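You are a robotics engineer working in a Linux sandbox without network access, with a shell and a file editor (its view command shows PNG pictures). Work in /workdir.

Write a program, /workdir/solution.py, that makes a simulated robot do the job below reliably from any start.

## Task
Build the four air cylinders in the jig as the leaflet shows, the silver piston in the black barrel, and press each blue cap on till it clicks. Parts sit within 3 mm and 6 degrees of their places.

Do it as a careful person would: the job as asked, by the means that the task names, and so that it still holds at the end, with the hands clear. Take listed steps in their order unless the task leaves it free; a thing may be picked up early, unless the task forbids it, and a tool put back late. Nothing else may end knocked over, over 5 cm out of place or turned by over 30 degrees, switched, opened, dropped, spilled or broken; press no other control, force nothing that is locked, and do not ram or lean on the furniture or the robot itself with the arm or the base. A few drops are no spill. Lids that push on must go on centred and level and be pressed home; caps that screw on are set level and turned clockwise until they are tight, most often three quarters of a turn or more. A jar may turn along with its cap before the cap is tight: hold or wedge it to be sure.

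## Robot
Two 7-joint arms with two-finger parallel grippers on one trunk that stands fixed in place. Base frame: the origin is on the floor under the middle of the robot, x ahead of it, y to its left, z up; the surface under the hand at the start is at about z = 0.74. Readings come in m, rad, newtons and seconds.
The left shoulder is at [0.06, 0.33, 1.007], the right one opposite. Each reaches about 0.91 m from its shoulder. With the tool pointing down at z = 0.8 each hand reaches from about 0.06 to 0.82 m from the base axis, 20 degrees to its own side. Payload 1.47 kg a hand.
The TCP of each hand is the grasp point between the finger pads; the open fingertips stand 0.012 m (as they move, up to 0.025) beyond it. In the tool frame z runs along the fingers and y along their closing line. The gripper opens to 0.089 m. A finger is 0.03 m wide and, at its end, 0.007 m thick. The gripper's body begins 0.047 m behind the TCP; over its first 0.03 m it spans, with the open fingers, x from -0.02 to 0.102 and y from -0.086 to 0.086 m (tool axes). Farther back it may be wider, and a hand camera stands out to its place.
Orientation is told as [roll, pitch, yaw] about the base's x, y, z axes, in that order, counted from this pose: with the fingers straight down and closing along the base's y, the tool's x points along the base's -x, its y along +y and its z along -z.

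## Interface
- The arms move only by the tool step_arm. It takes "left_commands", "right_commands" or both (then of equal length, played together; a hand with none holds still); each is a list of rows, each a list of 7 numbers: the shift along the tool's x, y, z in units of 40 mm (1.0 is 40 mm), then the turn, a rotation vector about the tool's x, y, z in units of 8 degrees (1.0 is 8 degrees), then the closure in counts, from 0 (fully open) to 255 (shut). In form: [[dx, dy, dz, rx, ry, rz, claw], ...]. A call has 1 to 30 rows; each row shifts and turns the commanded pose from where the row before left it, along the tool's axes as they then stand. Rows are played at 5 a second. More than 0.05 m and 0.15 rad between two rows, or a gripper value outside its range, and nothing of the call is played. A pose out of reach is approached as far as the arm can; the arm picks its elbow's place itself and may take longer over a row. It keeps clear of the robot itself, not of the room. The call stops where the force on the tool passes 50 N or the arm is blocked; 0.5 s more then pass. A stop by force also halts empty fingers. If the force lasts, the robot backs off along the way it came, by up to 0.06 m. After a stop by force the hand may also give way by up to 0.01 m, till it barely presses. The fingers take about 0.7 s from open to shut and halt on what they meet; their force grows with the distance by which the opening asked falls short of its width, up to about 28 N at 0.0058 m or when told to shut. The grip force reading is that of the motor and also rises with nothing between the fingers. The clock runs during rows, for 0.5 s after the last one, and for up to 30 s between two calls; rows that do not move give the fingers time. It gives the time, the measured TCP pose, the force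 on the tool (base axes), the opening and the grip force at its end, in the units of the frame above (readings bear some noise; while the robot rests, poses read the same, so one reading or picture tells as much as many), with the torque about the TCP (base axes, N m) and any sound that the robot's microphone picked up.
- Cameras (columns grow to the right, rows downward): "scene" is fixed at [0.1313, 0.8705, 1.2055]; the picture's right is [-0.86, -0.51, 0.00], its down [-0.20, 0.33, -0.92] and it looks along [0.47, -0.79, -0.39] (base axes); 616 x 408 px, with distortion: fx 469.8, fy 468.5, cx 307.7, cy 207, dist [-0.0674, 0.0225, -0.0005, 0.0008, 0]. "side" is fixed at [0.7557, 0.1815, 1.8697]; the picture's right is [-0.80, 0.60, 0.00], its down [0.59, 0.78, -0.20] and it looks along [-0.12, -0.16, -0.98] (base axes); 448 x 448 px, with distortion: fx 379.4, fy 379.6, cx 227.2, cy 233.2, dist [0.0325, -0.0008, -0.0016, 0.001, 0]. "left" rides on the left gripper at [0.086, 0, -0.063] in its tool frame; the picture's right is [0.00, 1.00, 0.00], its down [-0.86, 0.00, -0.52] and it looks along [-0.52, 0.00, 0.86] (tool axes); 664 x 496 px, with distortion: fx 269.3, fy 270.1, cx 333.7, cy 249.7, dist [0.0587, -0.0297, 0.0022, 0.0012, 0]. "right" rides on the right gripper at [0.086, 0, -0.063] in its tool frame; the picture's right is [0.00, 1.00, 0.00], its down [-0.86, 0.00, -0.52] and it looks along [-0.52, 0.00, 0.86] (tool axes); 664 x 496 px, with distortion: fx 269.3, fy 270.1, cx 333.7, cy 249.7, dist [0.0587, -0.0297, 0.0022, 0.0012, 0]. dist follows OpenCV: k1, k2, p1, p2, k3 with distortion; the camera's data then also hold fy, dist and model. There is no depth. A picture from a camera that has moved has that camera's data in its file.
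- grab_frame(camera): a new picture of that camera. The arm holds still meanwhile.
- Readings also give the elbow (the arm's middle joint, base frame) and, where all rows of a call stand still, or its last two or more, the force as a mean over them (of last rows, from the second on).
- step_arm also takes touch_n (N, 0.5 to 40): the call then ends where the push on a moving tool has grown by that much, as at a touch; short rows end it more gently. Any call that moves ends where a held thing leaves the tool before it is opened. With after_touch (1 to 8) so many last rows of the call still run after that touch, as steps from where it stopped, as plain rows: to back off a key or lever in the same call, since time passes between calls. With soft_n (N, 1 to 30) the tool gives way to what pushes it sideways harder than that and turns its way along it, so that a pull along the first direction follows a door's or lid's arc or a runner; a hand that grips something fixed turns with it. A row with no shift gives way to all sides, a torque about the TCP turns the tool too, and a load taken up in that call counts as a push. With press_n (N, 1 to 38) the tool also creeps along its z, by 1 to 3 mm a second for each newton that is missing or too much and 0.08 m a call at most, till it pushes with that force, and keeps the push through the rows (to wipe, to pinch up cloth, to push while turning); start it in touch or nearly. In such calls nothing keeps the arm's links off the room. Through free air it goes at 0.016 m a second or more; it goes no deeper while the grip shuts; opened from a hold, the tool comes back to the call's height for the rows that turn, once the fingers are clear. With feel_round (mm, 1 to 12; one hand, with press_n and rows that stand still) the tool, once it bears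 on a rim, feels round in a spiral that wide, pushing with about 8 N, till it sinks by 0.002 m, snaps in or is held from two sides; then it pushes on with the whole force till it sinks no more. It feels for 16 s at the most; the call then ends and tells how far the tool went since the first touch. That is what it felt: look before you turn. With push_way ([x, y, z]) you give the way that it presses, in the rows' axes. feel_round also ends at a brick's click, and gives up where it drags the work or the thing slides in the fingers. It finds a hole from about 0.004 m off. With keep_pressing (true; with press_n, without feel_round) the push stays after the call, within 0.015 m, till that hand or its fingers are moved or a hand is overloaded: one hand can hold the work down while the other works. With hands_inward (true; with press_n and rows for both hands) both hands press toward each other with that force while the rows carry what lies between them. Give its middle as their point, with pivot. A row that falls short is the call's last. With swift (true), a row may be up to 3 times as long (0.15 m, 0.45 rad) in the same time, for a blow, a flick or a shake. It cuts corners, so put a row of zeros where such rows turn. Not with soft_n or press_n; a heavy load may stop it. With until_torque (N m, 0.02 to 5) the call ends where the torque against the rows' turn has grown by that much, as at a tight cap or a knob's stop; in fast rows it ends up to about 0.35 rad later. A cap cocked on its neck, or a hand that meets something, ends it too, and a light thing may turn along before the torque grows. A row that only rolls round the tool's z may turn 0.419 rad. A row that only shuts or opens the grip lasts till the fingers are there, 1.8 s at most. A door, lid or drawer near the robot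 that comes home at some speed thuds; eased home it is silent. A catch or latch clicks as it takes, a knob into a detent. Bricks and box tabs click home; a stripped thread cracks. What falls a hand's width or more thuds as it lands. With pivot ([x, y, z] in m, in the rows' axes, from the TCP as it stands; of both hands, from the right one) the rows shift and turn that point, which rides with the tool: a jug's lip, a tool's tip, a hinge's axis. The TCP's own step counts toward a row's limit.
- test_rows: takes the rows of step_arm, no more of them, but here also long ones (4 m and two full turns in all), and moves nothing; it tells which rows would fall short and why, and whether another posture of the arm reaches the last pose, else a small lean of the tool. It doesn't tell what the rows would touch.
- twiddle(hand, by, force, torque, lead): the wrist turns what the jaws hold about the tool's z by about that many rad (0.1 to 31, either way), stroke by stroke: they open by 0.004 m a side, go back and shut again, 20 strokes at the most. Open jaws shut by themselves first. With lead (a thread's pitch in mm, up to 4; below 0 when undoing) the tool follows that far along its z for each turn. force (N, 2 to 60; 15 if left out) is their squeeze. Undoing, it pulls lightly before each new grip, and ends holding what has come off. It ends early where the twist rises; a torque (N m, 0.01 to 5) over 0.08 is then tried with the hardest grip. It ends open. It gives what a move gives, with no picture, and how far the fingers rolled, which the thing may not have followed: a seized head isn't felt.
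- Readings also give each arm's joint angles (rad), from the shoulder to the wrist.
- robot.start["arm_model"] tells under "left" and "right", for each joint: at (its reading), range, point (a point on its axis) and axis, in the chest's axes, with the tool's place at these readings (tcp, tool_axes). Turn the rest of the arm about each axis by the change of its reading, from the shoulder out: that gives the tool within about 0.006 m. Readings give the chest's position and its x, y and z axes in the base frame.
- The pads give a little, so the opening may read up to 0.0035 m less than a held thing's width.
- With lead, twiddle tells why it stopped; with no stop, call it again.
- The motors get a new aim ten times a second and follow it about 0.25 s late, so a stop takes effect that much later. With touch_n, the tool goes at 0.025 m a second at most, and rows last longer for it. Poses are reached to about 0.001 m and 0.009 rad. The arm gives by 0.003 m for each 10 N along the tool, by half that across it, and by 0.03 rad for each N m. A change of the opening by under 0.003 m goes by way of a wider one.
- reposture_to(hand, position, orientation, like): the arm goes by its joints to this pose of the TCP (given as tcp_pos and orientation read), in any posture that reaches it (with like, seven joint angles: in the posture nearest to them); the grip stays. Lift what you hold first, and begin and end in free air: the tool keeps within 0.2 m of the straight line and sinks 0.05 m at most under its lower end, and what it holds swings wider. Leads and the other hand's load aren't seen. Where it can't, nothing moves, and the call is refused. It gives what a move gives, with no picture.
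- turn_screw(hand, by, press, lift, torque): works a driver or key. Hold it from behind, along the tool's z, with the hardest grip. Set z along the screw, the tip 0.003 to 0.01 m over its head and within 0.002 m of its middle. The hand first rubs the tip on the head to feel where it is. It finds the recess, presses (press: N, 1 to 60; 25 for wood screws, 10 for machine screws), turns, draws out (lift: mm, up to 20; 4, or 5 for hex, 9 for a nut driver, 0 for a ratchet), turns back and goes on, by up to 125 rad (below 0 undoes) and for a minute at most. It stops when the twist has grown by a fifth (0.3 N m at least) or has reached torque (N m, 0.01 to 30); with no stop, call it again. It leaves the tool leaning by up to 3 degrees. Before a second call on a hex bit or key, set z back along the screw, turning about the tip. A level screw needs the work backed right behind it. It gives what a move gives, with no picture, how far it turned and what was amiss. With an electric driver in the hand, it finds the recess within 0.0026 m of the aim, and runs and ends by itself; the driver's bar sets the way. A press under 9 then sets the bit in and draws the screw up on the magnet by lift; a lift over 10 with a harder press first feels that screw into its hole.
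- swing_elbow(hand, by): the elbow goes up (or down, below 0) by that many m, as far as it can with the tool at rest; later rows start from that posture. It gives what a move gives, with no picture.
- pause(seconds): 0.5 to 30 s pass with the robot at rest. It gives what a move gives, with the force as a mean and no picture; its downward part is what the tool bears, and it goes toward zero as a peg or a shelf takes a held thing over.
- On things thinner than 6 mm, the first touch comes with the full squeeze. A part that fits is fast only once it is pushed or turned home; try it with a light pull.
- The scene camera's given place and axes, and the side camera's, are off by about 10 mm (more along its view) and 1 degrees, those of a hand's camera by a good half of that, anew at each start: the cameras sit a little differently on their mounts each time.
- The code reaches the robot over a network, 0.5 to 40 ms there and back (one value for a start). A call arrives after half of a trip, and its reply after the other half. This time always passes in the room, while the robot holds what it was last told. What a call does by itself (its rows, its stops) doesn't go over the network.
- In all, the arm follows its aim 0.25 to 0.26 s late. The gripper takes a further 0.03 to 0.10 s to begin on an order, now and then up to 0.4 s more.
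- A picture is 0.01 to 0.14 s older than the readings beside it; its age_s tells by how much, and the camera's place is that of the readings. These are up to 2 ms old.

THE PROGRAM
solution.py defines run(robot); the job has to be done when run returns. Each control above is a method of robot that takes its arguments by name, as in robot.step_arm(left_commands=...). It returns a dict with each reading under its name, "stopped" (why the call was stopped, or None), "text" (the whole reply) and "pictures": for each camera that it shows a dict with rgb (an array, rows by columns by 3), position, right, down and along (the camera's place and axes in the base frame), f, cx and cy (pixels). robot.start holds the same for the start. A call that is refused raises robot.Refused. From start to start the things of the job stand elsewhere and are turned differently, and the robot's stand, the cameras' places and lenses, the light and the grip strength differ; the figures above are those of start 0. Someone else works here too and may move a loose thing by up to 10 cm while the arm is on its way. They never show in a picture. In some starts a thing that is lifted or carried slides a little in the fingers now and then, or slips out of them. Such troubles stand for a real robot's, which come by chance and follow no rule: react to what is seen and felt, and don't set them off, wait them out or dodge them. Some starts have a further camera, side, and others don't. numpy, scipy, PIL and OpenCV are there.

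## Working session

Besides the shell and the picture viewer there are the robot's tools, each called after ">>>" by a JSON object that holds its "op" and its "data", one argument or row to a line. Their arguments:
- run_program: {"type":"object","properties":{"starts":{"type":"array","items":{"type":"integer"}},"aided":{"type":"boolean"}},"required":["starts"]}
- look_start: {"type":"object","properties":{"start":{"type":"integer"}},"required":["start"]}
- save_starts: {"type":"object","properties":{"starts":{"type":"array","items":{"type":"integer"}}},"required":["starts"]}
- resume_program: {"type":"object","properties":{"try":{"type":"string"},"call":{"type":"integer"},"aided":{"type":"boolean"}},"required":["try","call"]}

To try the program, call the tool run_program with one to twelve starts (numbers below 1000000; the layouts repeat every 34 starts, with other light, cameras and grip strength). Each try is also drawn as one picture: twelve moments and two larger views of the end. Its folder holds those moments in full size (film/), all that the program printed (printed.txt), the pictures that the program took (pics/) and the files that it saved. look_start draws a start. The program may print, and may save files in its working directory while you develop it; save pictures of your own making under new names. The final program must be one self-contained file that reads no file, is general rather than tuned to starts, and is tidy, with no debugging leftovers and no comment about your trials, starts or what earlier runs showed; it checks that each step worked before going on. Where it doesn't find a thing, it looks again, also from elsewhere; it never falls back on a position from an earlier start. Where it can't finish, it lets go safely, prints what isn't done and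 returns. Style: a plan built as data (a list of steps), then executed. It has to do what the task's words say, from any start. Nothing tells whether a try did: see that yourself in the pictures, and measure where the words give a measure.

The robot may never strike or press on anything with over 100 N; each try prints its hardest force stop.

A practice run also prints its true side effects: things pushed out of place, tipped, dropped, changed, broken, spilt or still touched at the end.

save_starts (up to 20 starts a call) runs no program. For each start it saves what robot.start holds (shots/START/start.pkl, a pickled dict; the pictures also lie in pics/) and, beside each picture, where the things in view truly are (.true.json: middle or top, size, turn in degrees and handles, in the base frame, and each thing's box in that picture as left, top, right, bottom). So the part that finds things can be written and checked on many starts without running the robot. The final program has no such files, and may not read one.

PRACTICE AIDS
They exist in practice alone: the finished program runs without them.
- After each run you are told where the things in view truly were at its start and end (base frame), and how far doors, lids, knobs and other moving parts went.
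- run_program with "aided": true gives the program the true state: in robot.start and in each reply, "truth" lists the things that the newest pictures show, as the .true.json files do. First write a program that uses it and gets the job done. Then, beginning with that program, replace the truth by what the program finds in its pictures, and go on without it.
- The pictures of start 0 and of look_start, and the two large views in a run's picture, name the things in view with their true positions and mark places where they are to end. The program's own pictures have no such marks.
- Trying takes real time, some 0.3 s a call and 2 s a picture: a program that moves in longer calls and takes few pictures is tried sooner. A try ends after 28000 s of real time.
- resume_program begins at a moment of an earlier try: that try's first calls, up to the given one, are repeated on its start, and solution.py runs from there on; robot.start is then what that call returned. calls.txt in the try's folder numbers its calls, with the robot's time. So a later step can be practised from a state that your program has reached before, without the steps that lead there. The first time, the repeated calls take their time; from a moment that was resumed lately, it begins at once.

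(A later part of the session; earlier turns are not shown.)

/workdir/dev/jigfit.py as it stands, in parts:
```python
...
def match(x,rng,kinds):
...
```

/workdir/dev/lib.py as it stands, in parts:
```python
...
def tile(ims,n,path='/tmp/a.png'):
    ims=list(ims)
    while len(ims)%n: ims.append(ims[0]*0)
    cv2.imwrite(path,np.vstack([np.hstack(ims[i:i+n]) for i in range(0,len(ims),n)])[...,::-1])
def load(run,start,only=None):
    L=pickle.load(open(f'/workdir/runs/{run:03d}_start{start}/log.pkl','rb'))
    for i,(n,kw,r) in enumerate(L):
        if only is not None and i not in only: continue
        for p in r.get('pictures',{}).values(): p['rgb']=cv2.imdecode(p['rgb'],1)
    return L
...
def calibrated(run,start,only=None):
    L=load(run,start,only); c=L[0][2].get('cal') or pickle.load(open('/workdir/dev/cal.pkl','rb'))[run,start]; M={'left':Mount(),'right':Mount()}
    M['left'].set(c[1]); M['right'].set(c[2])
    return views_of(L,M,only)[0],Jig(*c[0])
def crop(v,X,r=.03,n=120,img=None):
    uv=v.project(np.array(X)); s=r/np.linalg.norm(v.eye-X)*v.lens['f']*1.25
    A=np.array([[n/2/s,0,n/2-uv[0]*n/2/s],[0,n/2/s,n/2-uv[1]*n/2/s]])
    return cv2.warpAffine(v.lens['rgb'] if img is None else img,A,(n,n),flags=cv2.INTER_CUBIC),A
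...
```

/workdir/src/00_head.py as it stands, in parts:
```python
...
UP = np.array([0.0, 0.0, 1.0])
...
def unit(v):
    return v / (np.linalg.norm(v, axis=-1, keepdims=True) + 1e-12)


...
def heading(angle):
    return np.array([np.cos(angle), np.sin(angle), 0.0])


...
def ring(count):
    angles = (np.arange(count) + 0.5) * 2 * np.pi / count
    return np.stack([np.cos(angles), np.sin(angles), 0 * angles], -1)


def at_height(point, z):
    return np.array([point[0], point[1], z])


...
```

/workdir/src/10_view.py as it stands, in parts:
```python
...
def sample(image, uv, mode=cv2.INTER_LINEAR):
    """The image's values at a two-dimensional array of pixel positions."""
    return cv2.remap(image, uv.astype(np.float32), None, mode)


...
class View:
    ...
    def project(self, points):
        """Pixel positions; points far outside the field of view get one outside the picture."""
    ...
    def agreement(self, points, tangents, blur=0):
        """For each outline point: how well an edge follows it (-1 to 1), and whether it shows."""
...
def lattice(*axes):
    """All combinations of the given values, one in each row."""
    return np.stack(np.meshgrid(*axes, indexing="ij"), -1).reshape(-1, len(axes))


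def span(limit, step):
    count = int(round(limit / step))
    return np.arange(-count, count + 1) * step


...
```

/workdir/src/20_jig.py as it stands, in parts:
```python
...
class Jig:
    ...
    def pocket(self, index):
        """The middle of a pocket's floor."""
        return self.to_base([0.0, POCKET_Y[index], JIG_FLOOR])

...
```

```bash
cd /workdir && cat src/50_arm.py src/60_grasp.py src/65_motion.py
```

```text
# ---------------------------------------------------------------- the arms

class Arm:
    """One arm: keeps track of its commanded pose and turns poses into rows."""

    def __init__(self, robot, name):
        self.robot, self.name = robot, name
        self.side = 1 if name == "left" else -1
        self.shoulder = np.array([0.06, 0.33 * self.side, 1.007])
        self.rest = np.array([0.35, 0.42 * self.side, 0.99])
        self.usual_rot = tool_rot(self.side * np.pi / 2)
        self.mount = Mount()
        self.held = None  # the part in the fingers, in the tool's frame
        self.sounds = ""
        self.read(robot.start)
        self.aim_pos, self.aim_rot, self.aim_opening = self.pos, self.rot, self.opening

    def read(self, reply):
        self.pos = np.array(reply[self.name + "_tcp_pos"])
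        self.rot = Rotation.from_euler("xyz", reply[self.name + "_orientation"]).as_matrix() @ TOOL_DOWN
        self.force = np.array(reply[self.name + "_ft_force"])
        self.opening = reply[self.name + "_width"]
        self.joints = list(reply[self.name + "_joint angles"])
        self.sounds += str(reply.get("heard", ""))
        return reply

    def view_of(self, reply):
        return View(reply["pictures"][self.name], self.mount, self.pos, self.rot, self.opening)

    def look(self):
        return self.view_of(self.robot.grab_frame(camera=self.name))

    def load(self):
        """The held part in the base frame."""
        return replace(self.held, base=self.pos + self.rot @ self.held.base, axis=self.rot @ self.held.axis)

    def holds(self):
        return self.held is not None and abs(self.opening + 0.001 - self.held.shape.grip_width) < 0.0035

    def clicked(self):
        return "snap" in self.sounds or "click" in self.sounds

    def clear_height(self, rot):
        """The TCP's height at which the hand and its load pass over all that stands on the table."""
        lowest = hand_corners(0 * UP, rot, MAX_OPENING, 0.02)[:, 2].min()
        if self.held:
            lowest = min(lowest, (self.held.surface() @ rot[2]).min())
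        return CLEAR_HEIGHT - lowest

    def slack(self, pos, rot):
        """How much farther the arm could stretch with the tool at this pose."""
        to_wrist = pos - HAND_LENGTH * rot[:, 2] - self.shoulder
        along = to_wrist @ rot[:, 2]
        across = np.linalg.norm(to_wrist - along * rot[:, 2])
        return UPPER_ARM + FOREARM - np.hypot(along, across - WRIST_OFFSET)

    def reaches(self, pos, rot):
        return (self.slack(pos, rot) > 0.012 and self.side * pos[1] > -0.17 and rot[2, 2] < -0.42
                and abs(self.twist(pos, self.angles(pos, rot)[2])) < 2.75)

    def bearing(self, pos):
        return np.arctan2(pos[1] - self.shoulder[1], pos[0] - self.shoulder[0])

    def twist(self, pos, yaw):
        """The last joint's angle with the elbow up; it ends where the camera faces the shoulder."""
        return self.side * (yaw - self.bearing(pos)) % (2 * np.pi) - np.pi

    def angles(self, pos, rot):
        """Roll, tilt and yaw of a pose, the yaw counted so that it never crosses the joint's end."""
        roll, tilt, yaw = Rotation.from_matrix(rot @ TOOL_DOWN).as_euler("xyz")
        return np.array([roll, tilt, self.bearing(pos) + self.side * (self.twist(pos, yaw) + np.pi)])

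    def elbow_up(self, pos, yaw):
        """Goes by the joints to a pose with the tool straight down and the elbow on top."""
        across, rise = flat_distance(pos, self.shoulder) - WRIST_OFFSET, pos[2] + HAND_LENGTH - self.shoulder[2]
        far = min(np.hypot(across, rise), UPPER_ARM + FOREARM - 0.001)
        raised = np.arctan2(rise, across) + np.arccos((UPPER_ARM ** 2 + far ** 2 - FOREARM ** 2) / (2 * UPPER_ARM * far))
        bent = np.arccos((far ** 2 - UPPER_ARM ** 2 - FOREARM ** 2) / (2 * UPPER_ARM * FOREARM))
        shoulder, elbow = np.pi / 2 - raised - 0.177, bent + 0.4
        like = [-self.side * self.bearing(pos), shoulder, 0, elbow, 0, np.pi - shoulder - elbow, self.twist(pos, yaw)]
        self.read(self.robot.reposture_to(hand=self.name, position=pos.tolist(), orientation=[0, 0, float(yaw)],
                                          like=[float(angle) for angle in like]))
        self.aim_pos, self.aim_rot = pos, tool_rot(yaw)

    def rows(self, poses, speed):
        """Rows that lead straight through the poses, and the pose after each of them."""
        claw = float(np.clip(255 * (1 - self.aim_opening / 0.0892), 0, 255))
        path = [(self.aim_pos, self.aim_rot)]
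        for goal in poses:
            start, first = path[-1][0], self.angles(*path[-1])
            shift, spin = goal[0] - start, self.angles(*goal) - first
            count = int(max(np.linalg.norm(shift) * 5 / speed, np.linalg.norm(spin) / 0.135)) + 1
            for share in np.arange(1, count + 1) / count:
                path.append((start + share * shift, Rotation.from_euler("xyz", first + share * spin).as_matrix() @ TOOL_DOWN))
        rows = [(rot.T @ (to_pos - pos) / 0.04).tolist() + (np.degrees(rotvec(rot.T @ to_rot)) / 8).tolist() + [claw]
                for (pos, rot), (to_pos, to_rot) in zip(path, path[1:])]
        return rows, path[1:]

    def move(self, *poses, speed=0.2, **options):
        """Moves through the poses; gives why the robot stopped early, or None."""
        rows, reached = self.rows(poses, speed)
        for first in range(0, len(rows), 30):
            start = self.aim_pos
            reply = self.read(self.robot.step_arm(**{self.name + "_commands": rows[first:first + 30]}, **options))
            self.aim_pos, self.aim_rot = reached[first:first + 30][-1]
            stopped = reply["stopped"]
            if stopped and "row's line" in stopped:
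                way = unit(self.aim_pos - start)
                self.aim_pos = start + way * ((self.pos - start) @ way)
                return stopped
            if stopped or np.linalg.norm(self.pos - self.aim_pos) > 0.012:
                self.aim_pos, self.aim_rot = self.pos, self.rot
                return stopped or "fell short"
        return None

    def shift(self, by, **options):
        return self.move((self.aim_pos + by, self.aim_rot), **options)

    def grip(self, opening):
        self.aim_opening = opening
        self.shift(0 * UP)

    def settle(self, pos, rot):
        """Takes out the last millimetres of error, in the posture that the arm has."""
        try:
            orientation = Rotation.from_matrix(rot @ TOOL_DOWN).as_euler("xyz").tolist()
            self.read(self.robot.reposture_to(hand=self.name, position=pos.tolist(), orientation=orientation, like=self.joints))
            self.aim_pos, self.aim_rot = pos, rot
        except self.robot.Refused:
            print("settle refused")  # DBG
            self.move((pos, rot))


# ---------------------------------------------------------------- grasps

def hand_boxes(opening, width):
    """Low and high corners of boxes round one half of the hand, as it shuts from opening to width."""
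    tip, inner, outer = tip_reach(width), width / 2, opening / 2
    return np.array([
        [[-0.015, inner, tip - 0.014], [0.015, outer + 0.009, tip]],
        [[-0.015, inner, tip - 0.036], [0.015, outer + 0.013, tip - 0.014]],
        [[-0.019, inner, tip - 0.05], [0.019, outer + 0.024, tip - 0.036]],
        [[-0.02, inner, -0.047], [0.02, outer + 0.042, tip - 0.05]],
        [[-0.022, 0.0, -0.077], [0.022, 0.086, -0.047]],
        [[0.022, 0.0, -0.11], [0.112, 0.055, -0.047]],
        [[-0.05, 0.0, -0.3], [0.05, 0.07, -0.077]]])


def hand_corners(pos, rot, opening, width):
    corners = np.vstack([lattice(*box.T) for box in hand_boxes(opening, width)])
    return pos + np.vstack([corners, corners * [1, -1, 1]]) @ rot.T


def hand_room(points, pos, rot, opening, width):
    """The gap between the hand and the nearest of the points; the body is given extra room."""
    local = ((points - pos) @ rot)[:, None]
    local[..., 1] = np.abs(local[..., 1])
    boxes = hand_boxes(opening, width)
    gaps = box_distance(np.maximum(boxes[:, 0] - local, local - boxes[:, 1]))
    return (gaps - [0, 0, 0.001, 0.003, 0.005, 0.005, 0.01]).min(initial=1.0)


@dataclass
class Grasp:
    """A pose of a hand at a part; the tilt is counted from the part's axis."""
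    arm: Arm
    pos: np.ndarray
    rot: np.ndarray
    tilt: float
    opening: float
    cost: float = 0.0

    def resembles(self, other):
        return flat_distance(self.pos, other.pos) < 0.02 and np.linalg.norm(rotvec(self.rot.T @ other.rot)) < 0.3


def rated(grasp, width, points):
    """The grasp with its cost, or None where the hand has no room or the arm can't get there."""
    arm, pos, rot = grasp.arm, grasp.pos, grasp.rot
    if not (arm.reaches(pos, rot) and arm.reaches(pos + (CLEAR_HEIGHT - TABLE) * UP, rot)):
        return None
    if hand_corners(pos, rot, grasp.opening, width)[:, 2].min() < TABLE + 0.001:
        return None
    room = hand_room(points, pos, rot, grasp.opening, width)
    if room < 0.0005:
        return None
    twist = arm.twist(pos, arm.angles(pos, rot)[2])
    cost = (0.012 / min(room, 0.012) + 4 * abs(grasp.tilt) + 0.2 * abs(twist + 1.0)
            + 30 * max(0.04 - arm.slack(pos, rot), 0) - 40 * (grasp.opening - width))
    return replace(grasp, cost=cost)


def grasps_on(bench, arm, part, for_jig):
    """All ways to grip the part, the best first. For the jig it is held straight, by its top."""
    shape, points = part.shape, bench.obstacles(part.base, without=part)
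    tip, options = tip_reach(shape.grip_width), []
    tilts = [0.0] if for_jig else np.arange(-6, 8) * 0.125
    for yaw, tilt, gap in lattice(np.arange(24) * np.pi / 12, tilts, [0.016, 0.009]):
        rot = part.rot @ tool_rot(yaw, tilt)
        if for_jig:
            pos = part.at(shape.tip_height + tip)
        else:
            grip = part.at(shape.grip_height)
            bite = np.clip((grip[2] - part.surface()[:, 2].min() - 0.002) / 1.41, 0.004, 0.01)
            pos = grip - rot @ [(bite - 0.015) * np.clip(rot[2, 0] / 0.3, -1, 1), 0, tip - bite]
        options.append(rated(Grasp(arm, pos, rot, tilt, shape.grip_width + gap), shape.grip_width, points))
    return sorted(filter(None, options), key=lambda grasp: grasp.cost)


# ---------------------------------------------------------------- getting about and looking

# Poses to look from, in the jig's frame and for the left hand: x, y, z, yaw, tilt.
FAR_LOOKS = ((0.1, 0.44, 0.21, 1.1, 0.1), (0.1, 0.25, 0.21, 1.1, 0.1), (0.1, 0.06, 0.21, 1.3, 0.0))
JIG_LOOKS = ((0.0, 0.07, 0.12, 1.3, -0.25), (0.0, 0.03, 0.105, 0.2, 0.0), (0.0, 0.06, 0.13, 2.6, 0.25))
NEAR_LOOKS = ((-0.1, 0.06, 0.21, 1.8, 0.0), (-0.1, 0.25, 0.21, 1.8, 0.0), (-0.1, 0.45, 0.21, 1.8, 0.0))


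class Workplace:
    """Moves the arms over the bench, one at a time, and finds out what stands where."""

    def __init__(self, robot):
        self.robot = robot
        self.arms = [Arm(robot, "left"), Arm(robot, "right")]
        self.jig = self.bench = None

    def in_the_open(self, arm, pos, rot=TOOL_DOWN):
        """The nearest place within easy reach where the hand can turn without meeting the leaflet."""
        pos = np.array([min(pos[0], self.jig.pos[0] + 0.1), pos[1], pos[2]])
        while arm.slack(pos, rot) < 0.025:
            pos = pos - 0.005 * unit(at_height(pos - arm.shoulder, 0))
        return pos

    def travel(self, arm, pos, rot):
        """Goes up, over and to the pose."""
        start, axes = raised(arm.aim_pos, arm.clear_height(arm.aim_rot)), arm.aim_rot
        level = max(arm.clear_height(axes), arm.clear_height(rot))
        stopped = arm.move((start, axes), (self.in_the_open(arm, raised(start, level)), axes),
                           (self.in_the_open(arm, raised(pos, level)), rot), (pos, rot), (pos, rot),
                           speed=0.15 if arm.held else 0.24)
        if stopped:
            raise Trouble(stopped)

    def make_way(self, arm=None):
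        for other in self.arms:
            if other is not arm and np.linalg.norm(other.pos - other.rest) > 0.02:
                self.travel(other, other.rest, other.usual_rot)

    def hover(self, arm, pos, rot):
        """Stops exactly over the pose, clear of all things, and gives the view from there."""
        pos = raised(pos, arm.clear_height(rot))
        self.make_way(arm)
        self.travel(arm, pos, rot)
        arm.settle(pos, rot)
        return arm.look()

    def look_from(self, arm, pos, rot):
        arm.aim_opening = MAX_OPENING
        self.make_way(arm)
        self.travel(arm, self.in_the_open(arm, pos, rot), rot)
        return arm.look()

    def tour(self, arm, looks):
        return [self.look_from(arm, self.jig.to_base([x, y * arm.side, z]), tool_rot(yaw * arm.side, tilt))
                for x, y, z, yaw, tilt in looks]

    def survey(self):
        """Finds the jig, calibrates both hand cameras on it, and maps the bench."""
        score, self.jig = max((search_jig(arm.view_of(self.robot.start)) for arm in self.arms), key=lambda found: found[0])
        for arm in self.arms[::-1]:
            arm.elbow_up(arm.rest, arm.side * np.pi / 2)
        views = []
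        for arm in self.arms[::-1]:
            far, close, near = (self.tour(arm, looks) for looks in (FAR_LOOKS, JIG_LOOKS, NEAR_LOOKS))
            share = calibrate(self.jig, close)
            print("calibrated", arm.name, round(share, 2), round(score, 2))  # DBG
            views += far + close + near
        share = fit_jig(self.jig, [view for view in views if flat_distance(view.tool_pos, self.jig.pos) < 0.2],
                        (3, 2, 1.5, 1.5), [arm.mount for arm in self.arms])
        print("jig", self.jig.pos.round(4), round(share, 2))  # DBG
        self.bench = Bench(self.jig, views)
        self.bench.take_stock(views, *self.bench.corners, count=20)

    def search_all(self):
        views = [view for arm in self.arms for view in self.tour(arm, FAR_LOOKS + NEAR_LOOKS)]
        self.bench.loose = []
        self.bench.take_stock(views, *self.bench.corners, count=20)
        return views

    def look_around(self, arm, place):
        """Views of a place from several sides."""
        rots = [tool_rot(arm.bearing(place) + arm.side * twist) for twist in (0.6, 2.4, 4.4)]
        place = np.clip(place, self.jig.pos - [0.22, 0.5, 1], self.jig.pos + [0.5, 0.5, 1])
        views = [self.look_from(arm, at_height(place, TABLE + 0.14), rot) for rot in rots]
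        print("  looked around", self.robot.n, place.round(3))  # DBG
        return views

    def search_near(self, arm, place):
        views = self.look_around(arm, place)
        self.bench.forget_missing(views, place)
        self.bench.take_stock(views, place - 0.14, place + 0.14, count=6)
        self.bench.inspect(views, place)
        return views
```

```bash
cd /workdir && cat src/70_builder.py src/90_run.py dev/build.sh dev/rec.py dev/tail.py dev/lib.py dev/show.py dev/sm.py dev/ed.py
```

```text
# ---------------------------------------------------------------- the work

@dataclass(frozen=True)
class Step:
    """One part that goes into one pocket."""
    pocket: int
    shape: Shape
    colour: str = ""

    def __str__(self):
        return f"{self.colour} {self.shape.name} in pocket {self.pocket + 1}".strip()

    def wants(self, part):
        return part.shape is self.shape and self.colour in ("", part.colour)


CYLINDERS = (("red", PISTON, "black"), ("silver", PISTON, "black"),
             ("black", SLIM_PISTON, "silver"), ("red", PISTON, "black"))
PLAN = ([Step(pocket, BARREL, colour) for pocket, (colour, _, _) in enumerate(CYLINDERS)]
        + [Step(pocket, piston, colour) for pocket, (_, piston, colour) in enumerate(CYLINDERS)]
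        + [Step(pocket, SPRING) for pocket in range(4)]
        + [Step(pocket, CAP, "blue") for pocket in range(4)])

# Over a pocket's floor: where a part's foot is let go, and the top of what it has to pass or enter.
SEAT = {BARREL: 0.0, PISTON: 0.005, SLIM_PISTON: 0.005, SPRING: 0.0285, CAP: 0.031}
MOUTH = {BARREL: 0.009, PISTON: 0.035, SLIM_PISTON: 0.035, SPRING: 0.053, CAP: 0.053}


class Builder(Workplace):
    """Carries out the steps of the plan."""

    def __init__(self, robot):
        super().__init__(robot)
        self.tried = []

    def choose(self, step):
        """The part and the grasp to go on with, and whether they lead straight to the jig."""
        over = at_height(self.jig.pocket(step.pocket), CLEAR_HEIGHT + 0.06)
        parts = [part for part in self.bench.loose if step.wants(part)]
        options = []
        for part in parts:
            for direct in (True, False):
                arms = [arm for arm in self.arms if not direct or (part.lean < 0.05 and arm.reaches(over, arm.usual_rot))]
                grasps = [grasp for arm in arms for grasp in grasps_on(self.bench, arm, part, direct)]
                options += [(grasp.cost + 6 * sum(map(grasp.resembles, self.tried)) + 3 * (not direct)
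                             + 2 * flat_distance(part.base, over) - 20 * min(part.score, 0.8), part, grasp, direct)
                            for grasp in grasps]
                if not self.tried and any(grasp.cost < 3 for grasp in grasps):
                    break
        return min(options, key=lambda option: option[0])[1:] if options else None

    def approach(self, part, grasp):
        """Hovers over the part and looks; gives it as it is seen, and the grasp moved along with it."""
        arm, bench = grasp.arm, self.bench
        arm.aim_opening = MAX_OPENING
        view = self.hover(arm, grasp.pos, grasp.rot)
        seen = bench.fit([view], part, 0.006)
        print(" hover", self.robot.n, arm.name, part, seen.colour, seen.rgb.round(2), round(seen.score, 2), ((seen.base - part.base) * 1000).round(1), "tilt", grasp.tilt, "cost", round(grasp.cost, 1))  # DBG
        if seen.score < 0.5 or (seen.colour != part.colour and part.shape is not SPRING):
            raise Trouble(f"the {part} is not where it was seen")
        bench.take_stock([view], part.base - 0.05, part.base + 0.05, count=2, least=0.8)
        grasp = replace(grasp, pos=grasp.pos + seen.base - part.base)
        if hand_room(bench.obstacles(part.base, part), grasp.pos, grasp.rot, grasp.opening, part.shape.grip_width) < -0.001:
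            raise Trouble(f"there is no room to grip the {part}")
        return seen, grasp

    def pick(self, part, grasp):
        """Grips the part; gives the view of it in the fingers."""
        arm = grasp.arm
        arm.aim_opening = grasp.opening
        arm.move(*[(at_height(grasp.pos, arm.aim_pos[2]), grasp.rot)] * 4)
        if arm.move((grasp.pos, grasp.rot), touch_n=5) and arm.pos[2] > grasp.pos[2] + 0.002:
            print("  touched", self.robot.n, ((arm.pos - grasp.pos) * 1000).round(1))  # DBG
            raise Trouble(f"the hand met something over the {part}")
        arm.grip(0.0)
        print("  gripped", ((arm.pos - grasp.pos) @ grasp.rot * 1000).round(1), arm.opening, arm.force)  # DBG
        arm.held = replace(part, base=(part.base - arm.pos) @ arm.rot * [1, 0, 1], axis=unit(part.axis @ arm.rot * [1, 0, 1]))
        if not arm.holds():
            arm.grip(grasp.opening)
            raise Trouble(f"the fingers missed the {part}")
        return arm.look()

    def set_down(self, arm):
        """Stands the held part on a free spot that both hands reach."""
        shape, options = arm.held.shape, []
        tilt = np.arctan2(arm.held.axis[0], -arm.held.axis[2])
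        for rank, spot in enumerate(self.bench.free_spots()[:25]):
            points = self.bench.obstacles(spot)
            for yaw in np.arange(24) * np.pi / 12:
                rot = tool_rot(yaw, tilt)
                option = rated(Grasp(arm, spot - rot @ arm.held.base, rot, tilt, shape.grip_width + 0.016), shape.grip_width, points)
                options += [(option.cost + 0.05 * rank, option)] if option else []
        if not options:
            raise Trouble(f"there is no room to set the {arm.held} down")
        down = min(options, key=lambda option: option[0])[1]
        self.hover(arm, down.pos, down.rot)
        arm.move((down.pos - 0.008 * UP, down.rot), touch_n=4)
        print("  set down", self.robot.n, ((arm.pos - down.pos) * 1000).round(1))  # DBG
        if not arm.holds():
            raise Trouble(f"the {arm.held} slipped out")
        self.bench.loose.append(replace(arm.held, base=self.bench.resting(shape, arm.load().base).base, axis=UP))
        self.release(arm)

    @staticmethod
    def release(arm):
        arm.grip(arm.held.shape.grip_width + 0.012)
        arm.held = None
        arm.move((raised(arm.aim_pos, arm.clear_height(arm.aim_rot)), arm.aim_rot), speed=0.1)

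    def insert(self, arm, step, gripped):
        """Lowers the held part into its place and lets go; gives False if it has to be gripped anew."""
        stack, floor, rot = self.bench.built[step.pocket], self.jig.pocket(step.pocket), arm.usual_rot
        seat = at_height(stack[:2][-1].base if stack else floor, floor[2] + SEAT[step.shape])
        pos = seat - rot @ arm.held.base
        view = self.hover(arm, pos, rot)
        self.robot.mark(held=(arm.load().base, arm.load().axis, SHAPES.index(step.shape)))  # DBG
        print("  in hand", self.robot.n, drift(gripped, view, arm.load()), arm.opening)  # DBG
        if step.shape is not SPRING and drift(gripped, view, arm.load()) > 1.5:
            return False
        stopped = arm.move((pos + (MOUTH[step.shape] - SEAT[step.shape] + 0.012) * UP, rot), speed=0.06)
        stopped = stopped or arm.move((pos - (0.0 if step.shape is SPRING else 0.005) * UP, rot), speed=0.012, touch_n=7)
        print("  down", self.robot.n, bool(stopped), ((arm.load().base - seat) * 1000).round(1), arm.force, arm.sounds)  # DBG
        if not arm.holds() or arm.load().base[2] - seat[2] > 0.0055:
            return False
        self.release(arm)
        return True

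    def seated(self, arm, step):
        """The step's part as it is seen in its place, or None."""
        stack, floor = self.bench.built[step.pocket], self.jig.pocket(step.pocket)
        for yaw in (0.0, 0.9):
            rot = turn(UP * arm.side * yaw) @ arm.usual_rot
            view = self.look_from(arm, at_height(floor - 0.035 * rot[:, 0], arm.clear_height(rot)), rot)
            if step.shape is SPRING:
                seen = replace(stack[1], shape=SPRING, score=coils_on(view, stack[1]) / 0.2)
            else:
                probe = Part(ROD if step.shape.name == "piston" else step.shape, floor + SEAT[step.shape] * UP, UP)
                seen = replace(self.bench.fit([view], probe, 0.001), shape=step.shape)
            print("  seated", self.robot.n, round(seen.score, 2), seen.colour, ((seen.base - floor) * 1000).round(1))  # DBG
            if seen.score > 0.62 and (step.shape is not CAP or seen.colour == "blue"):
                return seen
        return None

    def press(self, arm, cap):
        """Presses the cap with the fingertips, one on each side of the rod, until it clicks."""
        pos, rot = cap.at(CAP.height + tip_reach(0.016)), arm.usual_rot
        arm.aim_opening = 0.016
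        self.hover(arm, pos, rot)
        for force in (8, 18, 30):
            arm.move((pos - 0.015 * UP, rot), speed=0.012, touch_n=force)
            print("  press", self.robot.n, force, ((arm.pos - pos) * 1000).round(1), arm.force, arm.sounds)  # DBG
            if arm.clicked():
                break
        arm.shift(0.005 * UP)
        arm.grip(0.024)

    def attempt(self, step, part, grasp, direct):
        """Takes the part to the jig or to a better place; gives whether the step is done."""
        arm, place = grasp.arm, part.middle
        arm.sounds = ""
        self.tried.append(grasp)
        try:
            try:
                seen, grasp = self.approach(part, grasp)
            finally:
                self.bench.loose.remove(part)
            gripped = self.pick(seen, grasp)
            if not (direct and self.insert(arm, step, gripped)):
                if not arm.holds():
                    raise Trouble(f"the {part} slipped out")
                self.set_down(arm)
                return False
            place = self.jig.pocket(step.pocket)
        except Trouble as trouble:
            print(f"{step}: {trouble}")
            print("  at", self.robot.n, arm.pos, arm.opening, arm.sounds)  # DBG
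            if arm.held:
                place = arm.load().middle
                arm.look()  # DBG
                self.release(arm)
        if flat_distance(place, self.jig.pocket(step.pocket)) < 0.03:
            seen = self.seated(arm, step)
            if seen:
                if step.shape is CAP and not arm.clicked():
                    self.press(arm, seen)
                self.bench.built[step.pocket].append(seen)
                return True
        self.search_near(arm, place)
        return False

    def carry_out(self, step):
        self.tried = []
        for _ in range(7):
            choice = self.choose(step)
            if not choice:
                return False
            part, grasp, direct = choice
            if self.bench.touches_fixture(part) and not part.inspected:
                self.search_near(grasp.arm, part.middle)
            elif self.attempt(step, part, grasp, direct):
                return True
        return False


def run(robot):
    builder = Builder(robot)
    robot.builder = builder  # DBG
    builder.survey()
    failed = []
    for step in PLAN:
        print(step, robot.clock)  # DBG
        if any(step.pocket == other.pocket for other in failed) or not builder.carry_out(step):
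            failed.append(step)
    builder.make_way(None)
    print("Not done: " + "; ".join(map(str, failed)) if failed else "All four cylinders are built.")
#!/bin/bash
# usage: build.sh [tail.py]
cd /workdir
if [ -z "$1" ]; then cat src/*.py | grep -v '# DBG' > solution.py; else cat src/*.py dev/rec.py dev/$1 > solution.py; fi
python3 -m py_compile solution.py && wc -l solution.py; date


import pickle, time, traceback
class Recorder:
    def __init__(self, robot):
        self._r=robot; self.start=robot.start; self.Refused=robot.Refused; self.log=[('start',{},self._pack(robot.start))]; self.n=0; self.clock=0; self.builder=None
    def _pack(self,r):
        r=dict(r); r['pictures']={c:{**p,'rgb':cv2.imencode('.png',p['rgb'])[1]} for c,p in r.get('pictures',{}).items()}
        return r
    def mark(self,**kw): self.log[-1][2].update(kw)
    def __getattr__(self,name):
        f=getattr(self._r,name)
        def call(**kw):
            self.n+=1
            try: r=f(**kw)
            except self.Refused as e:
                self.log.append((name,kw,{'refused':str(e)})); print('REFUSED',self.n,name,e); raise
            self.log.append((name,kw,self._pack(r))); self.last=r; self.clock=r.get('clock',self.clock)
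            return r
        return call
    def save(self):
        b=self.builder
        if b and b.jig: self.log[0][2]['cal']=((*b.jig.pos[:2],b.jig.yaw),b.arms[0].mount.error,b.arms[1].mount.error)
        pickle.dump(self.log,open('log.pkl','wb'))
_run=run
def run(robot):
    np.set_printoptions(suppress=True,linewidth=200)
    robot=Recorder(robot); err=''
    try: _run(robot)
    except Exception: err=traceback.format_exc(); print(err)
    finally: robot.save(); print(' '*1600,err[-300:],robot.n,robot.clock)
import glob,pickle,time,sys,json
for _f in sorted(glob.glob('/workdir/src/[0-8]*.py')): exec(compile(open(_f).read(),_f,'exec'))
np.set_printoptions(precision=4,suppress=True,linewidth=200)
from truth import things
def ori(r,p,y): return Rotation.from_euler('xyz',[r,p,y]).as_matrix()@TOOL_DOWN
def mkview(r,h,m): return View(r['pictures'][h],m,np.array(r[h+'_tcp_pos']),ori(*r[h+'_orientation']),r[h+'_width'])
def rect(v,x0,x1,y0,y1,z,res,jig=None):
    X=np.stack(np.broadcast_arrays(np.arange(x1,x0,-res)[:,None],np.arange(y1,y0,-res)[None,:],z),-1)
    if jig: X=jig.to_base(X)
    return sample(v.lens['rgb'],v.project(X))
def tile(ims,n,path='/tmp/a.png'):
    ims=list(ims)
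    while len(ims)%n: ims.append(ims[0]*0)
    cv2.imwrite(path,np.vstack([np.hstack(ims[i:i+n]) for i in range(0,len(ims),n)])[...,::-1])
def load(run,start,only=None):
    L=pickle.load(open(f'/workdir/runs/{run:03d}_start{start}/log.pkl','rb'))
    for i,(n,kw,r) in enumerate(L):
        if only is not None and i not in only: continue
        for p in r.get('pictures',{}).values(): p['rgb']=cv2.imdecode(p['rgb'],1)
    return L
def views_of(L,M=None,only=None):
    M=M or {'left':Mount(),'right':Mount()}; V=[]; last={}
    for i,(n,kw,r) in enumerate(L):
        last={**last,**r}
        if only is not None and i not in only: continue
        for h in M:
            if h in r.get('pictures',{}): V.append(mkview(last,h,M[h])); V[-1].n=i; V[-1].h=h
    return V,M
def calibrated(run,start,only=None):
    L=load(run,start,only); c=L[0][2].get('cal') or pickle.load(open('/workdir/dev/cal.pkl','rb'))[run,start]; M={'left':Mount(),'right':Mount()}
    M['left'].set(c[1]); M['right'].set(c[2])
    return views_of(L,M,only)[0],Jig(*c[0])
def crop(v,X,r=.03,n=120,img=None):
    uv=v.project(np.array(X)); s=r/np.linalg.norm(v.eye-X)*v.lens['f']*1.25
    A=np.array([[n/2/s,0,n/2-uv[0]*n/2/s],[0,n/2/s,n/2-uv[1]*n/2/s]])
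    return cv2.warpAffine(v.lens['rgb'] if img is None else img,A,(n,n),flags=cv2.INTER_CUBIC),A
def shape_of(t): return BARREL if 'barrel' in t['name'] else CAP if 'cap' in t['name'] else SLIM_PISTON if t['size'][0]==.023 else PISTON if 'piston' in t['name'] else SPRING
from lib import *
# show.py run start n1 n2 ... : whole pictures (central crop)
run,st=int(sys.argv[1]),int(sys.argv[2]); ns=[int(a) for a in sys.argv[4:]]; mode=sys.argv[3]
L=load(run,st,ns); ims=[]
for n in ns:
    im=list(L[n][2]['pictures'].values())[0]['rgb']
    im=im[170:440,230:440].copy() if mode=='c' else cv2.resize(im,None,fx=.66,fy=.66,interpolation=cv2.INTER_AREA) if mode=='s' else im.copy()
    cv2.putText(im,str(n),(2,14),0,.5,(255,255,0)); ims.append(im)
tile(ims,min(len(ims),{'c':7,'s':3,'f':2}[mode]))
import sys,re,glob
# compact list of unusual events
for d in sorted(glob.glob(f'/workdir/runs/{int(sys.argv[1]):03d}_start*')):
    if len(sys.argv)>2 and d.split('start')[1] not in sys.argv[2:]: continue
    print('==',d.split('/')[-1]); step=''; nf=0; o=[]
    for l in open(d+'/printed.txt'):
        l=l.rstrip(); w=l.split()
        if not w: continue
        if w[0]=='Traceback': o.append('TRACEBACK'); break
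        m=re.match(r'(.*) in pocket (\d) [\d.]+$',l)
        if m:
            if not step and nf!=16: o.append(f'survey {nf}')
            if o: print('  ',step,'|'.join(o)); o=[]
            step=m[1].split()[-1][:3]+m[2]; continue
        v=[float(x) for x in re.search(r'\[([^\]]*)\]',l)[1].split()] if w[0] in('gripped','down','set') and '[' in l else None
        if w[0]=='found' and not step: nf+=1; continue
        if w[0]=='calibrated' and float(w[2])>.85 or w[0]=='jig' and float(w[-1])>.85 or w[0]=='tray' and float(w[1])>.42: continue
        if w[0]=='hover':
            m=re.search(r'\] ([-\d.]+) \[(.*)\] tilt (\S+) cost (\S+)',l)
            if float(m[1])>.75 and max(abs(float(x)) for x in m[2].split())<2.5 and (w[3]==w[5] or w[4]=='spring') and float(m[4])<7: continue
            l=f'hover {w[1]} {w[3]}>{w[5]} {m[1]} [{m[2]}] t{m[3]} c{m[4]}'
        if w[0]=='gripped' and max(map(abs,v))<2.3: continue
        if w[0]=='in' and int(w[3])<2: continue
        if w[0]=='down' and abs(v[2])<1.6 and (not step.startswith('cap') or 'snap' in l): continue
        if w[0]=='down': l=f'down {w[1]} {v[2]} {l.split("]")[-1]}'
        if w[0]=='set' and abs(v[2])<1.5: continue
        if w[0]=='seated' and float(w[2])>.75: continue
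        if w[0]=='seated': l=' '.join(w[:3])
        if w[0]=='looked': l='LA '+w[2]
        if w[0]=='found': l=l[:l.rindex('[')]
        o.append(re.sub(r' +',' ',re.sub(r'^.* in pocket \d: ','! ',l))[:110].strip())
    print('  ',step,'|'.join(o)[:700])
def sub(path,a,b):
    path='/workdir/src/'+path; s=open(path).read(); assert s.count(a)==1,(path,a,s.count(a)); open(path,'w').write(s.replace(a,b))
def between(path,a,b,new):
    path='/workdir/src/'+path; s=open(path).read(); i=s.index(a); j=s.index(b,i+1) if b else len(s); open(path,'w').write(s[:i]+new+s[j:])
```

```bash
cd /workdir/dev && cat > t10.py <<'EOF'
from lib import *
import re
# collect seated views for pistons and springs
D=[]
for st in (2,3,4,5,6,7,21,26,27,31):
    step=None; items=[]
    for l in open(f'/workdir/runs/008_start{st}/printed.txt'):
        m=re.match(r'(.*) in pocket (\d) [\d.]+$',l.strip())
        if m: step=(m[1].split()[-1],int(m[2])-1)
        w=l.split()
        if w and w[0]=='seated' and step[0] in('piston','spring'):
            off=[float(x) for x in re.search(r'\[([^\]]*)\]',l)[1].split()]
            items.append((step,int(w[1]),float(w[2]),off))
    D.append((st,items))
pickle.dump(D,open('/tmp/seat.pkl','wb'))
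ims=[]
for st,items in D[:6]:
    V,jig=calibrated(8,st,[i[1] for i in items]); V={v.n:v for v in V}
    row=[]
    for step,n,sc,off in items:
        im=crop(V[n],jig.pocket(step[1])+.035*UP,.022,130)[0]
        cv2.putText(im,f'{step[0][:2]}{step[1]} {sc}',(2,12),0,.45,(255,255,0)); row.append(im)
    row=row[-12:]
    ims+=row+[row[0]*0]*(12-len(row))
tile(ims,12)
EOF
python3 t10.py
```

```text
(no output)
```

View /tmp/a.png

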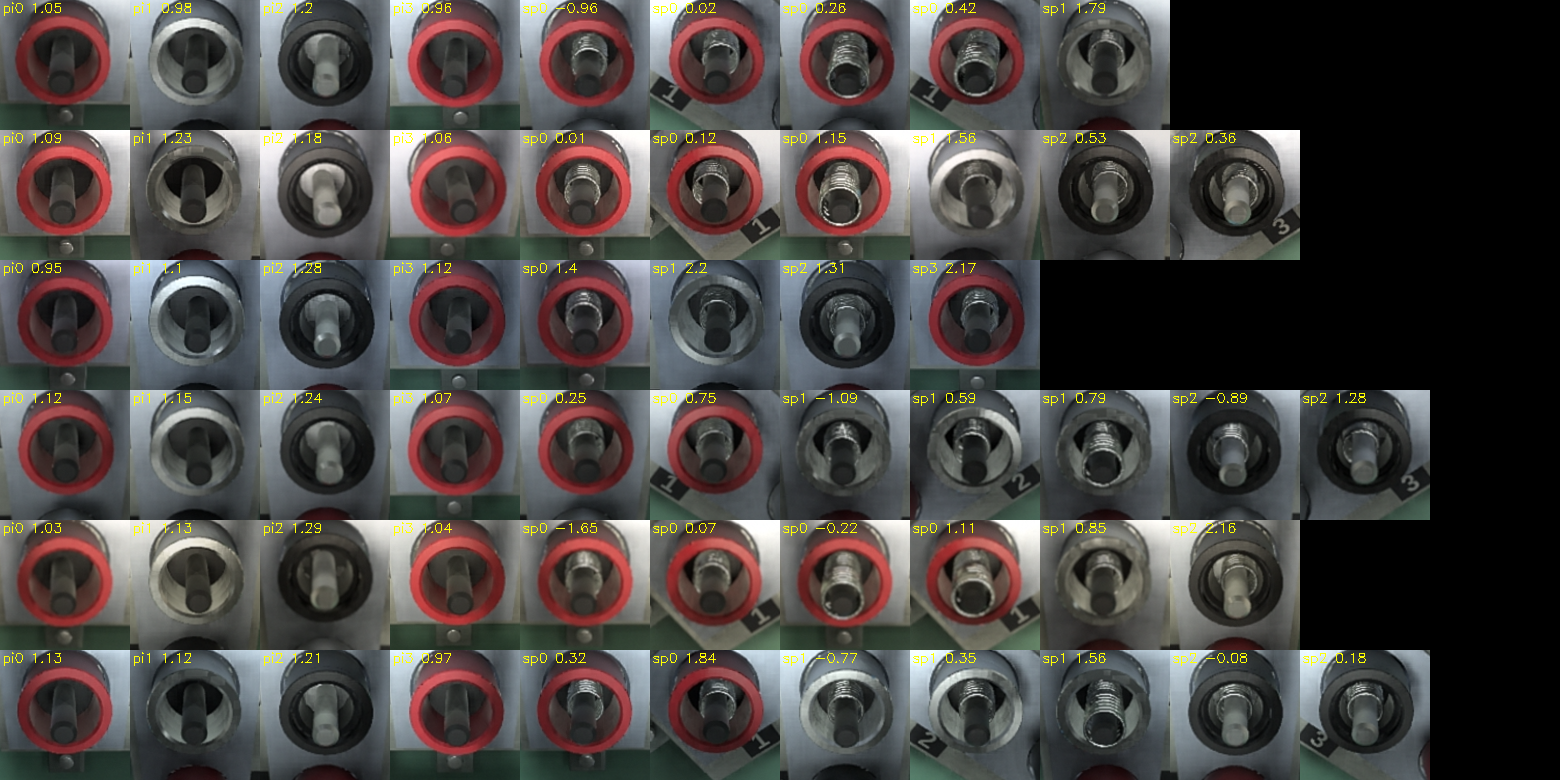

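```bash
cd /workdir/dev && cat > t11.py <<'EOF'
from lib import *
D=pickle.load(open('/tmp/seat.pkl','rb'))
ims=[]
for st,items in D[:6]:
    V,jig=calibrated(8,st,[i[1] for i in items]); V={v.n:v for v in V}
    row=[]
    for step,n,sc,off in items:
        if step[0]!='spring': continue
        v=V[n]; base=jig.pocket(step[1])+np.array(off)/1000
        im,A=crop(v,jig.pocket(step[1])+.03*UP,.016,260)
        toward = unit(at_height(v.eye - base, 0)); across = np.cross(UP, toward)
        patch = lattice([0.0075], [-.002,.002], [0.016,0.024]) @ np.array([toward, across, UP])
        for p in v.project(base+patch): cv2.circle(im,tuple(np.round(A@[*p,1]).astype(int).tolist()),2,(0,255,0),-1)
        for p in v.project(base+ring(12)*.0075+UP*.0246): cv2.circle(im,tuple(np.round(A@[*p,1]).astype(int).tolist()),1,(0,255,255),-1)
        cv2.putText(im,f'{step[0][:2]}{step[1]} {sc}',(2,12),0,.45,(255,255,0)); row.append(im)
    ims+=row[:3]
tile(ims,6)
EOF
python3 t11.py
```

```text
(no output)
```

View /tmp/a.png

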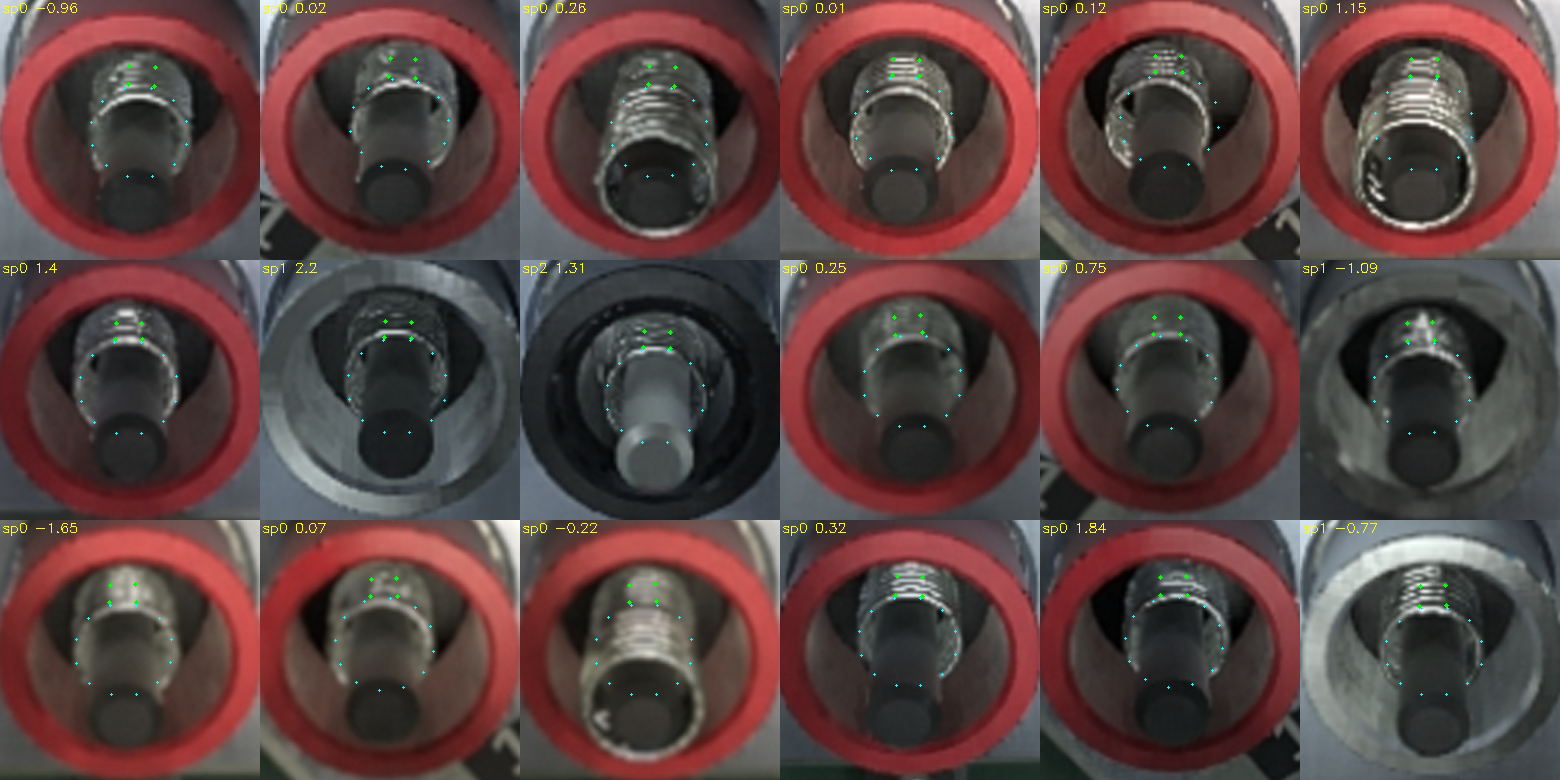

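```bash
cd /workdir/dev && cat > t12.py <<'EOF'
from lib import *
D=pickle.load(open('/tmp/seat.pkl','rb'))
def m(v,base):
    toward=np.arctan2(*(v.eye-base)[1::-1])
    arc=np.array([heading(toward+a) for a in span(1.2,0.15)])
    shifts=lattice(span(.003,.0003),span(.003,.0003),[0.0243])
    inner,wire,outer=(np.log(sample(v.rgb,v.project(base+shifts[:,None]+arc*r)).mean(-1)+25) for r in (.006,.0075,.009))
    ridge=np.clip(wire-(inner+outer)/2,-.3,.3).mean(1)
    ag=v.agreement(base+shifts[:,None]+arc*.0068,np.cross(UP,arc))[0].mean(1)
    # across the rod only
    t=heading(toward); a=np.cross(UP,t)
    rows=base+(lattice(np.arange(.022,.038,.0005),span(.002,.0005),[.0048])@np.array([UP,a,t])).reshape(-1,9,3)
    cr=v.agreement(rows,a)[0].mean(1).max()
    lum=np.log(sample(v.rgb,v.project(rows)).mean(-1)+25).mean(1)
    return ridge.max(),ag.max(),cr,np.abs(lum[4:]-lum[:-4]).max()
R={'piston':[],'spring':[]}
for st,items in D:
    V,jig=calibrated(8,st,[i[1] for i in items]); V={v.n:v for v in V}; cnt={}
    for step,n,sc,off in items:
        first=cnt.setdefault(step,n)
        if n>first+3: continue
        base=jig.pocket(step[1])+np.array(off)/1000
        R[step[0]].append((st,n,step[1],*m(V[n],base)))
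for k in R:
    a=np.array(R[k]); print(k,len(a))
    for c in range(3,7): print(np.sort(a[:,c]).round(2)[[0,1,2,3,len(a)//2,-4,-3,-2,-1]])
pickle.dump(R,open('/tmp/R.pkl','wb'))
EOF
python3 t12.py
```

```text
piston 40
[0.03 0.04 0.04 0.04 0.06 0.17 0.18 0.2  0.22]
[0.15 0.17 0.2  0.2  0.3  0.5  0.51 0.51 0.56]
[0.34 0.47 0.48 0.48 0.58 0.69 0.7  0.71 0.75]
[0.07 0.08 0.08 0.08 0.1  0.12 0.12 0.13 0.13]
spring 46
[0.19 0.22 0.23 0.25 0.29 0.3  0.3  0.3  0.3 ]
[0.51 0.54 0.55 0.56 0.63 0.71 0.71 0.75 0.78]
[0.32 0.33 0.38 0.45 0.7  0.8  0.8  0.8  0.82]
[0.06 0.07 0.07 0.07 0.11 0.64 0.67 0.68 0.85]
```

```bash
cd /workdir/dev && sed -i 's/np.arange(.022,.038,.0005)/np.arange(.010,.030,.001)/; s/span(.003,.0003),span(.003,.0003)/span(.0021,.0003),span(.0021,.0003)/' t12.py && python3 t12.py && python3 -c "
import pickle,numpy as np
np.set_printoptions(suppress=True,precision=2)
R=pickle.load(open('/tmp/R.pkl','rb'))
for k in R:
    a=np.array(R[k]); print(k); print(a[a[:,2]==2])
"
```

```text
piston 40
[0.03 0.03 0.03 0.03 0.05 0.08 0.09 0.09 0.12]
[0.1  0.11 0.11 0.13 0.2  0.36 0.39 0.42 0.46]
[0.08 0.11 0.12 0.12 0.43 0.54 0.54 0.57 0.61]
[0.03 0.03 0.04 0.04 0.08 0.11 0.11 0.11 0.14]
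spring 46
[0.19 0.19 0.22 0.23 0.29 0.3  0.3  0.3  0.3 ]
[0.51 0.54 0.55 0.56 0.63 0.71 0.71 0.75 0.78]
[0.47 0.64 0.65 0.65 0.78 0.83 0.83 0.83 0.84]
[0.25 0.29 0.31 0.39 0.83 1.18 1.19 1.21 1.24]
piston
[[  2.   169.     2.     0.05   0.24   0.12   0.03]
 [  3.   156.     2.     0.04   0.46   0.48   0.07]
 [  4.   192.     2.     0.04   0.2    0.54   0.07]
 [  5.   192.     2.     0.08   0.25   0.44   0.05]
 [  6.   186.     2.     0.12   0.14   0.45   0.05]
 [  7.   173.     2.     0.08   0.2    0.25   0.04]
 [ 21.   198.     2.     0.09   0.15   0.47   0.05]
 [ 26.   178.     2.     0.06   0.39   0.54   0.05]
 [ 27.   156.     2.     0.09   0.28   0.33   0.06]
 [ 31.   219.     2.     0.05   0.27   0.53   0.07]]
spring
[[  3.   273.     2.     0.25   0.63   0.64   0.29]
 [  3.   275.     2.     0.19   0.61   0.47   0.25]
 [  4.   288.     2.     0.19   0.51   0.68   0.44]
 [  5.   314.     2.     0.28   0.58   0.76   0.71]
 [  5.   316.     2.     0.26   0.58   0.77   0.59]
 [  6.   321.     2.     0.22   0.58   0.65   0.31]
 [  7.   293.     2.     0.25   0.64   0.69   0.58]
 [  7.   295.     2.     0.3    0.66   0.8    0.7 ]
 [ 21.   280.     2.     0.26   0.61   0.68   0.39]
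 [ 21.   282.     2.     0.3    0.71   0.8    0.45]
 [ 27.   222.     2.     0.23   0.63   0.75   0.4 ]]
```

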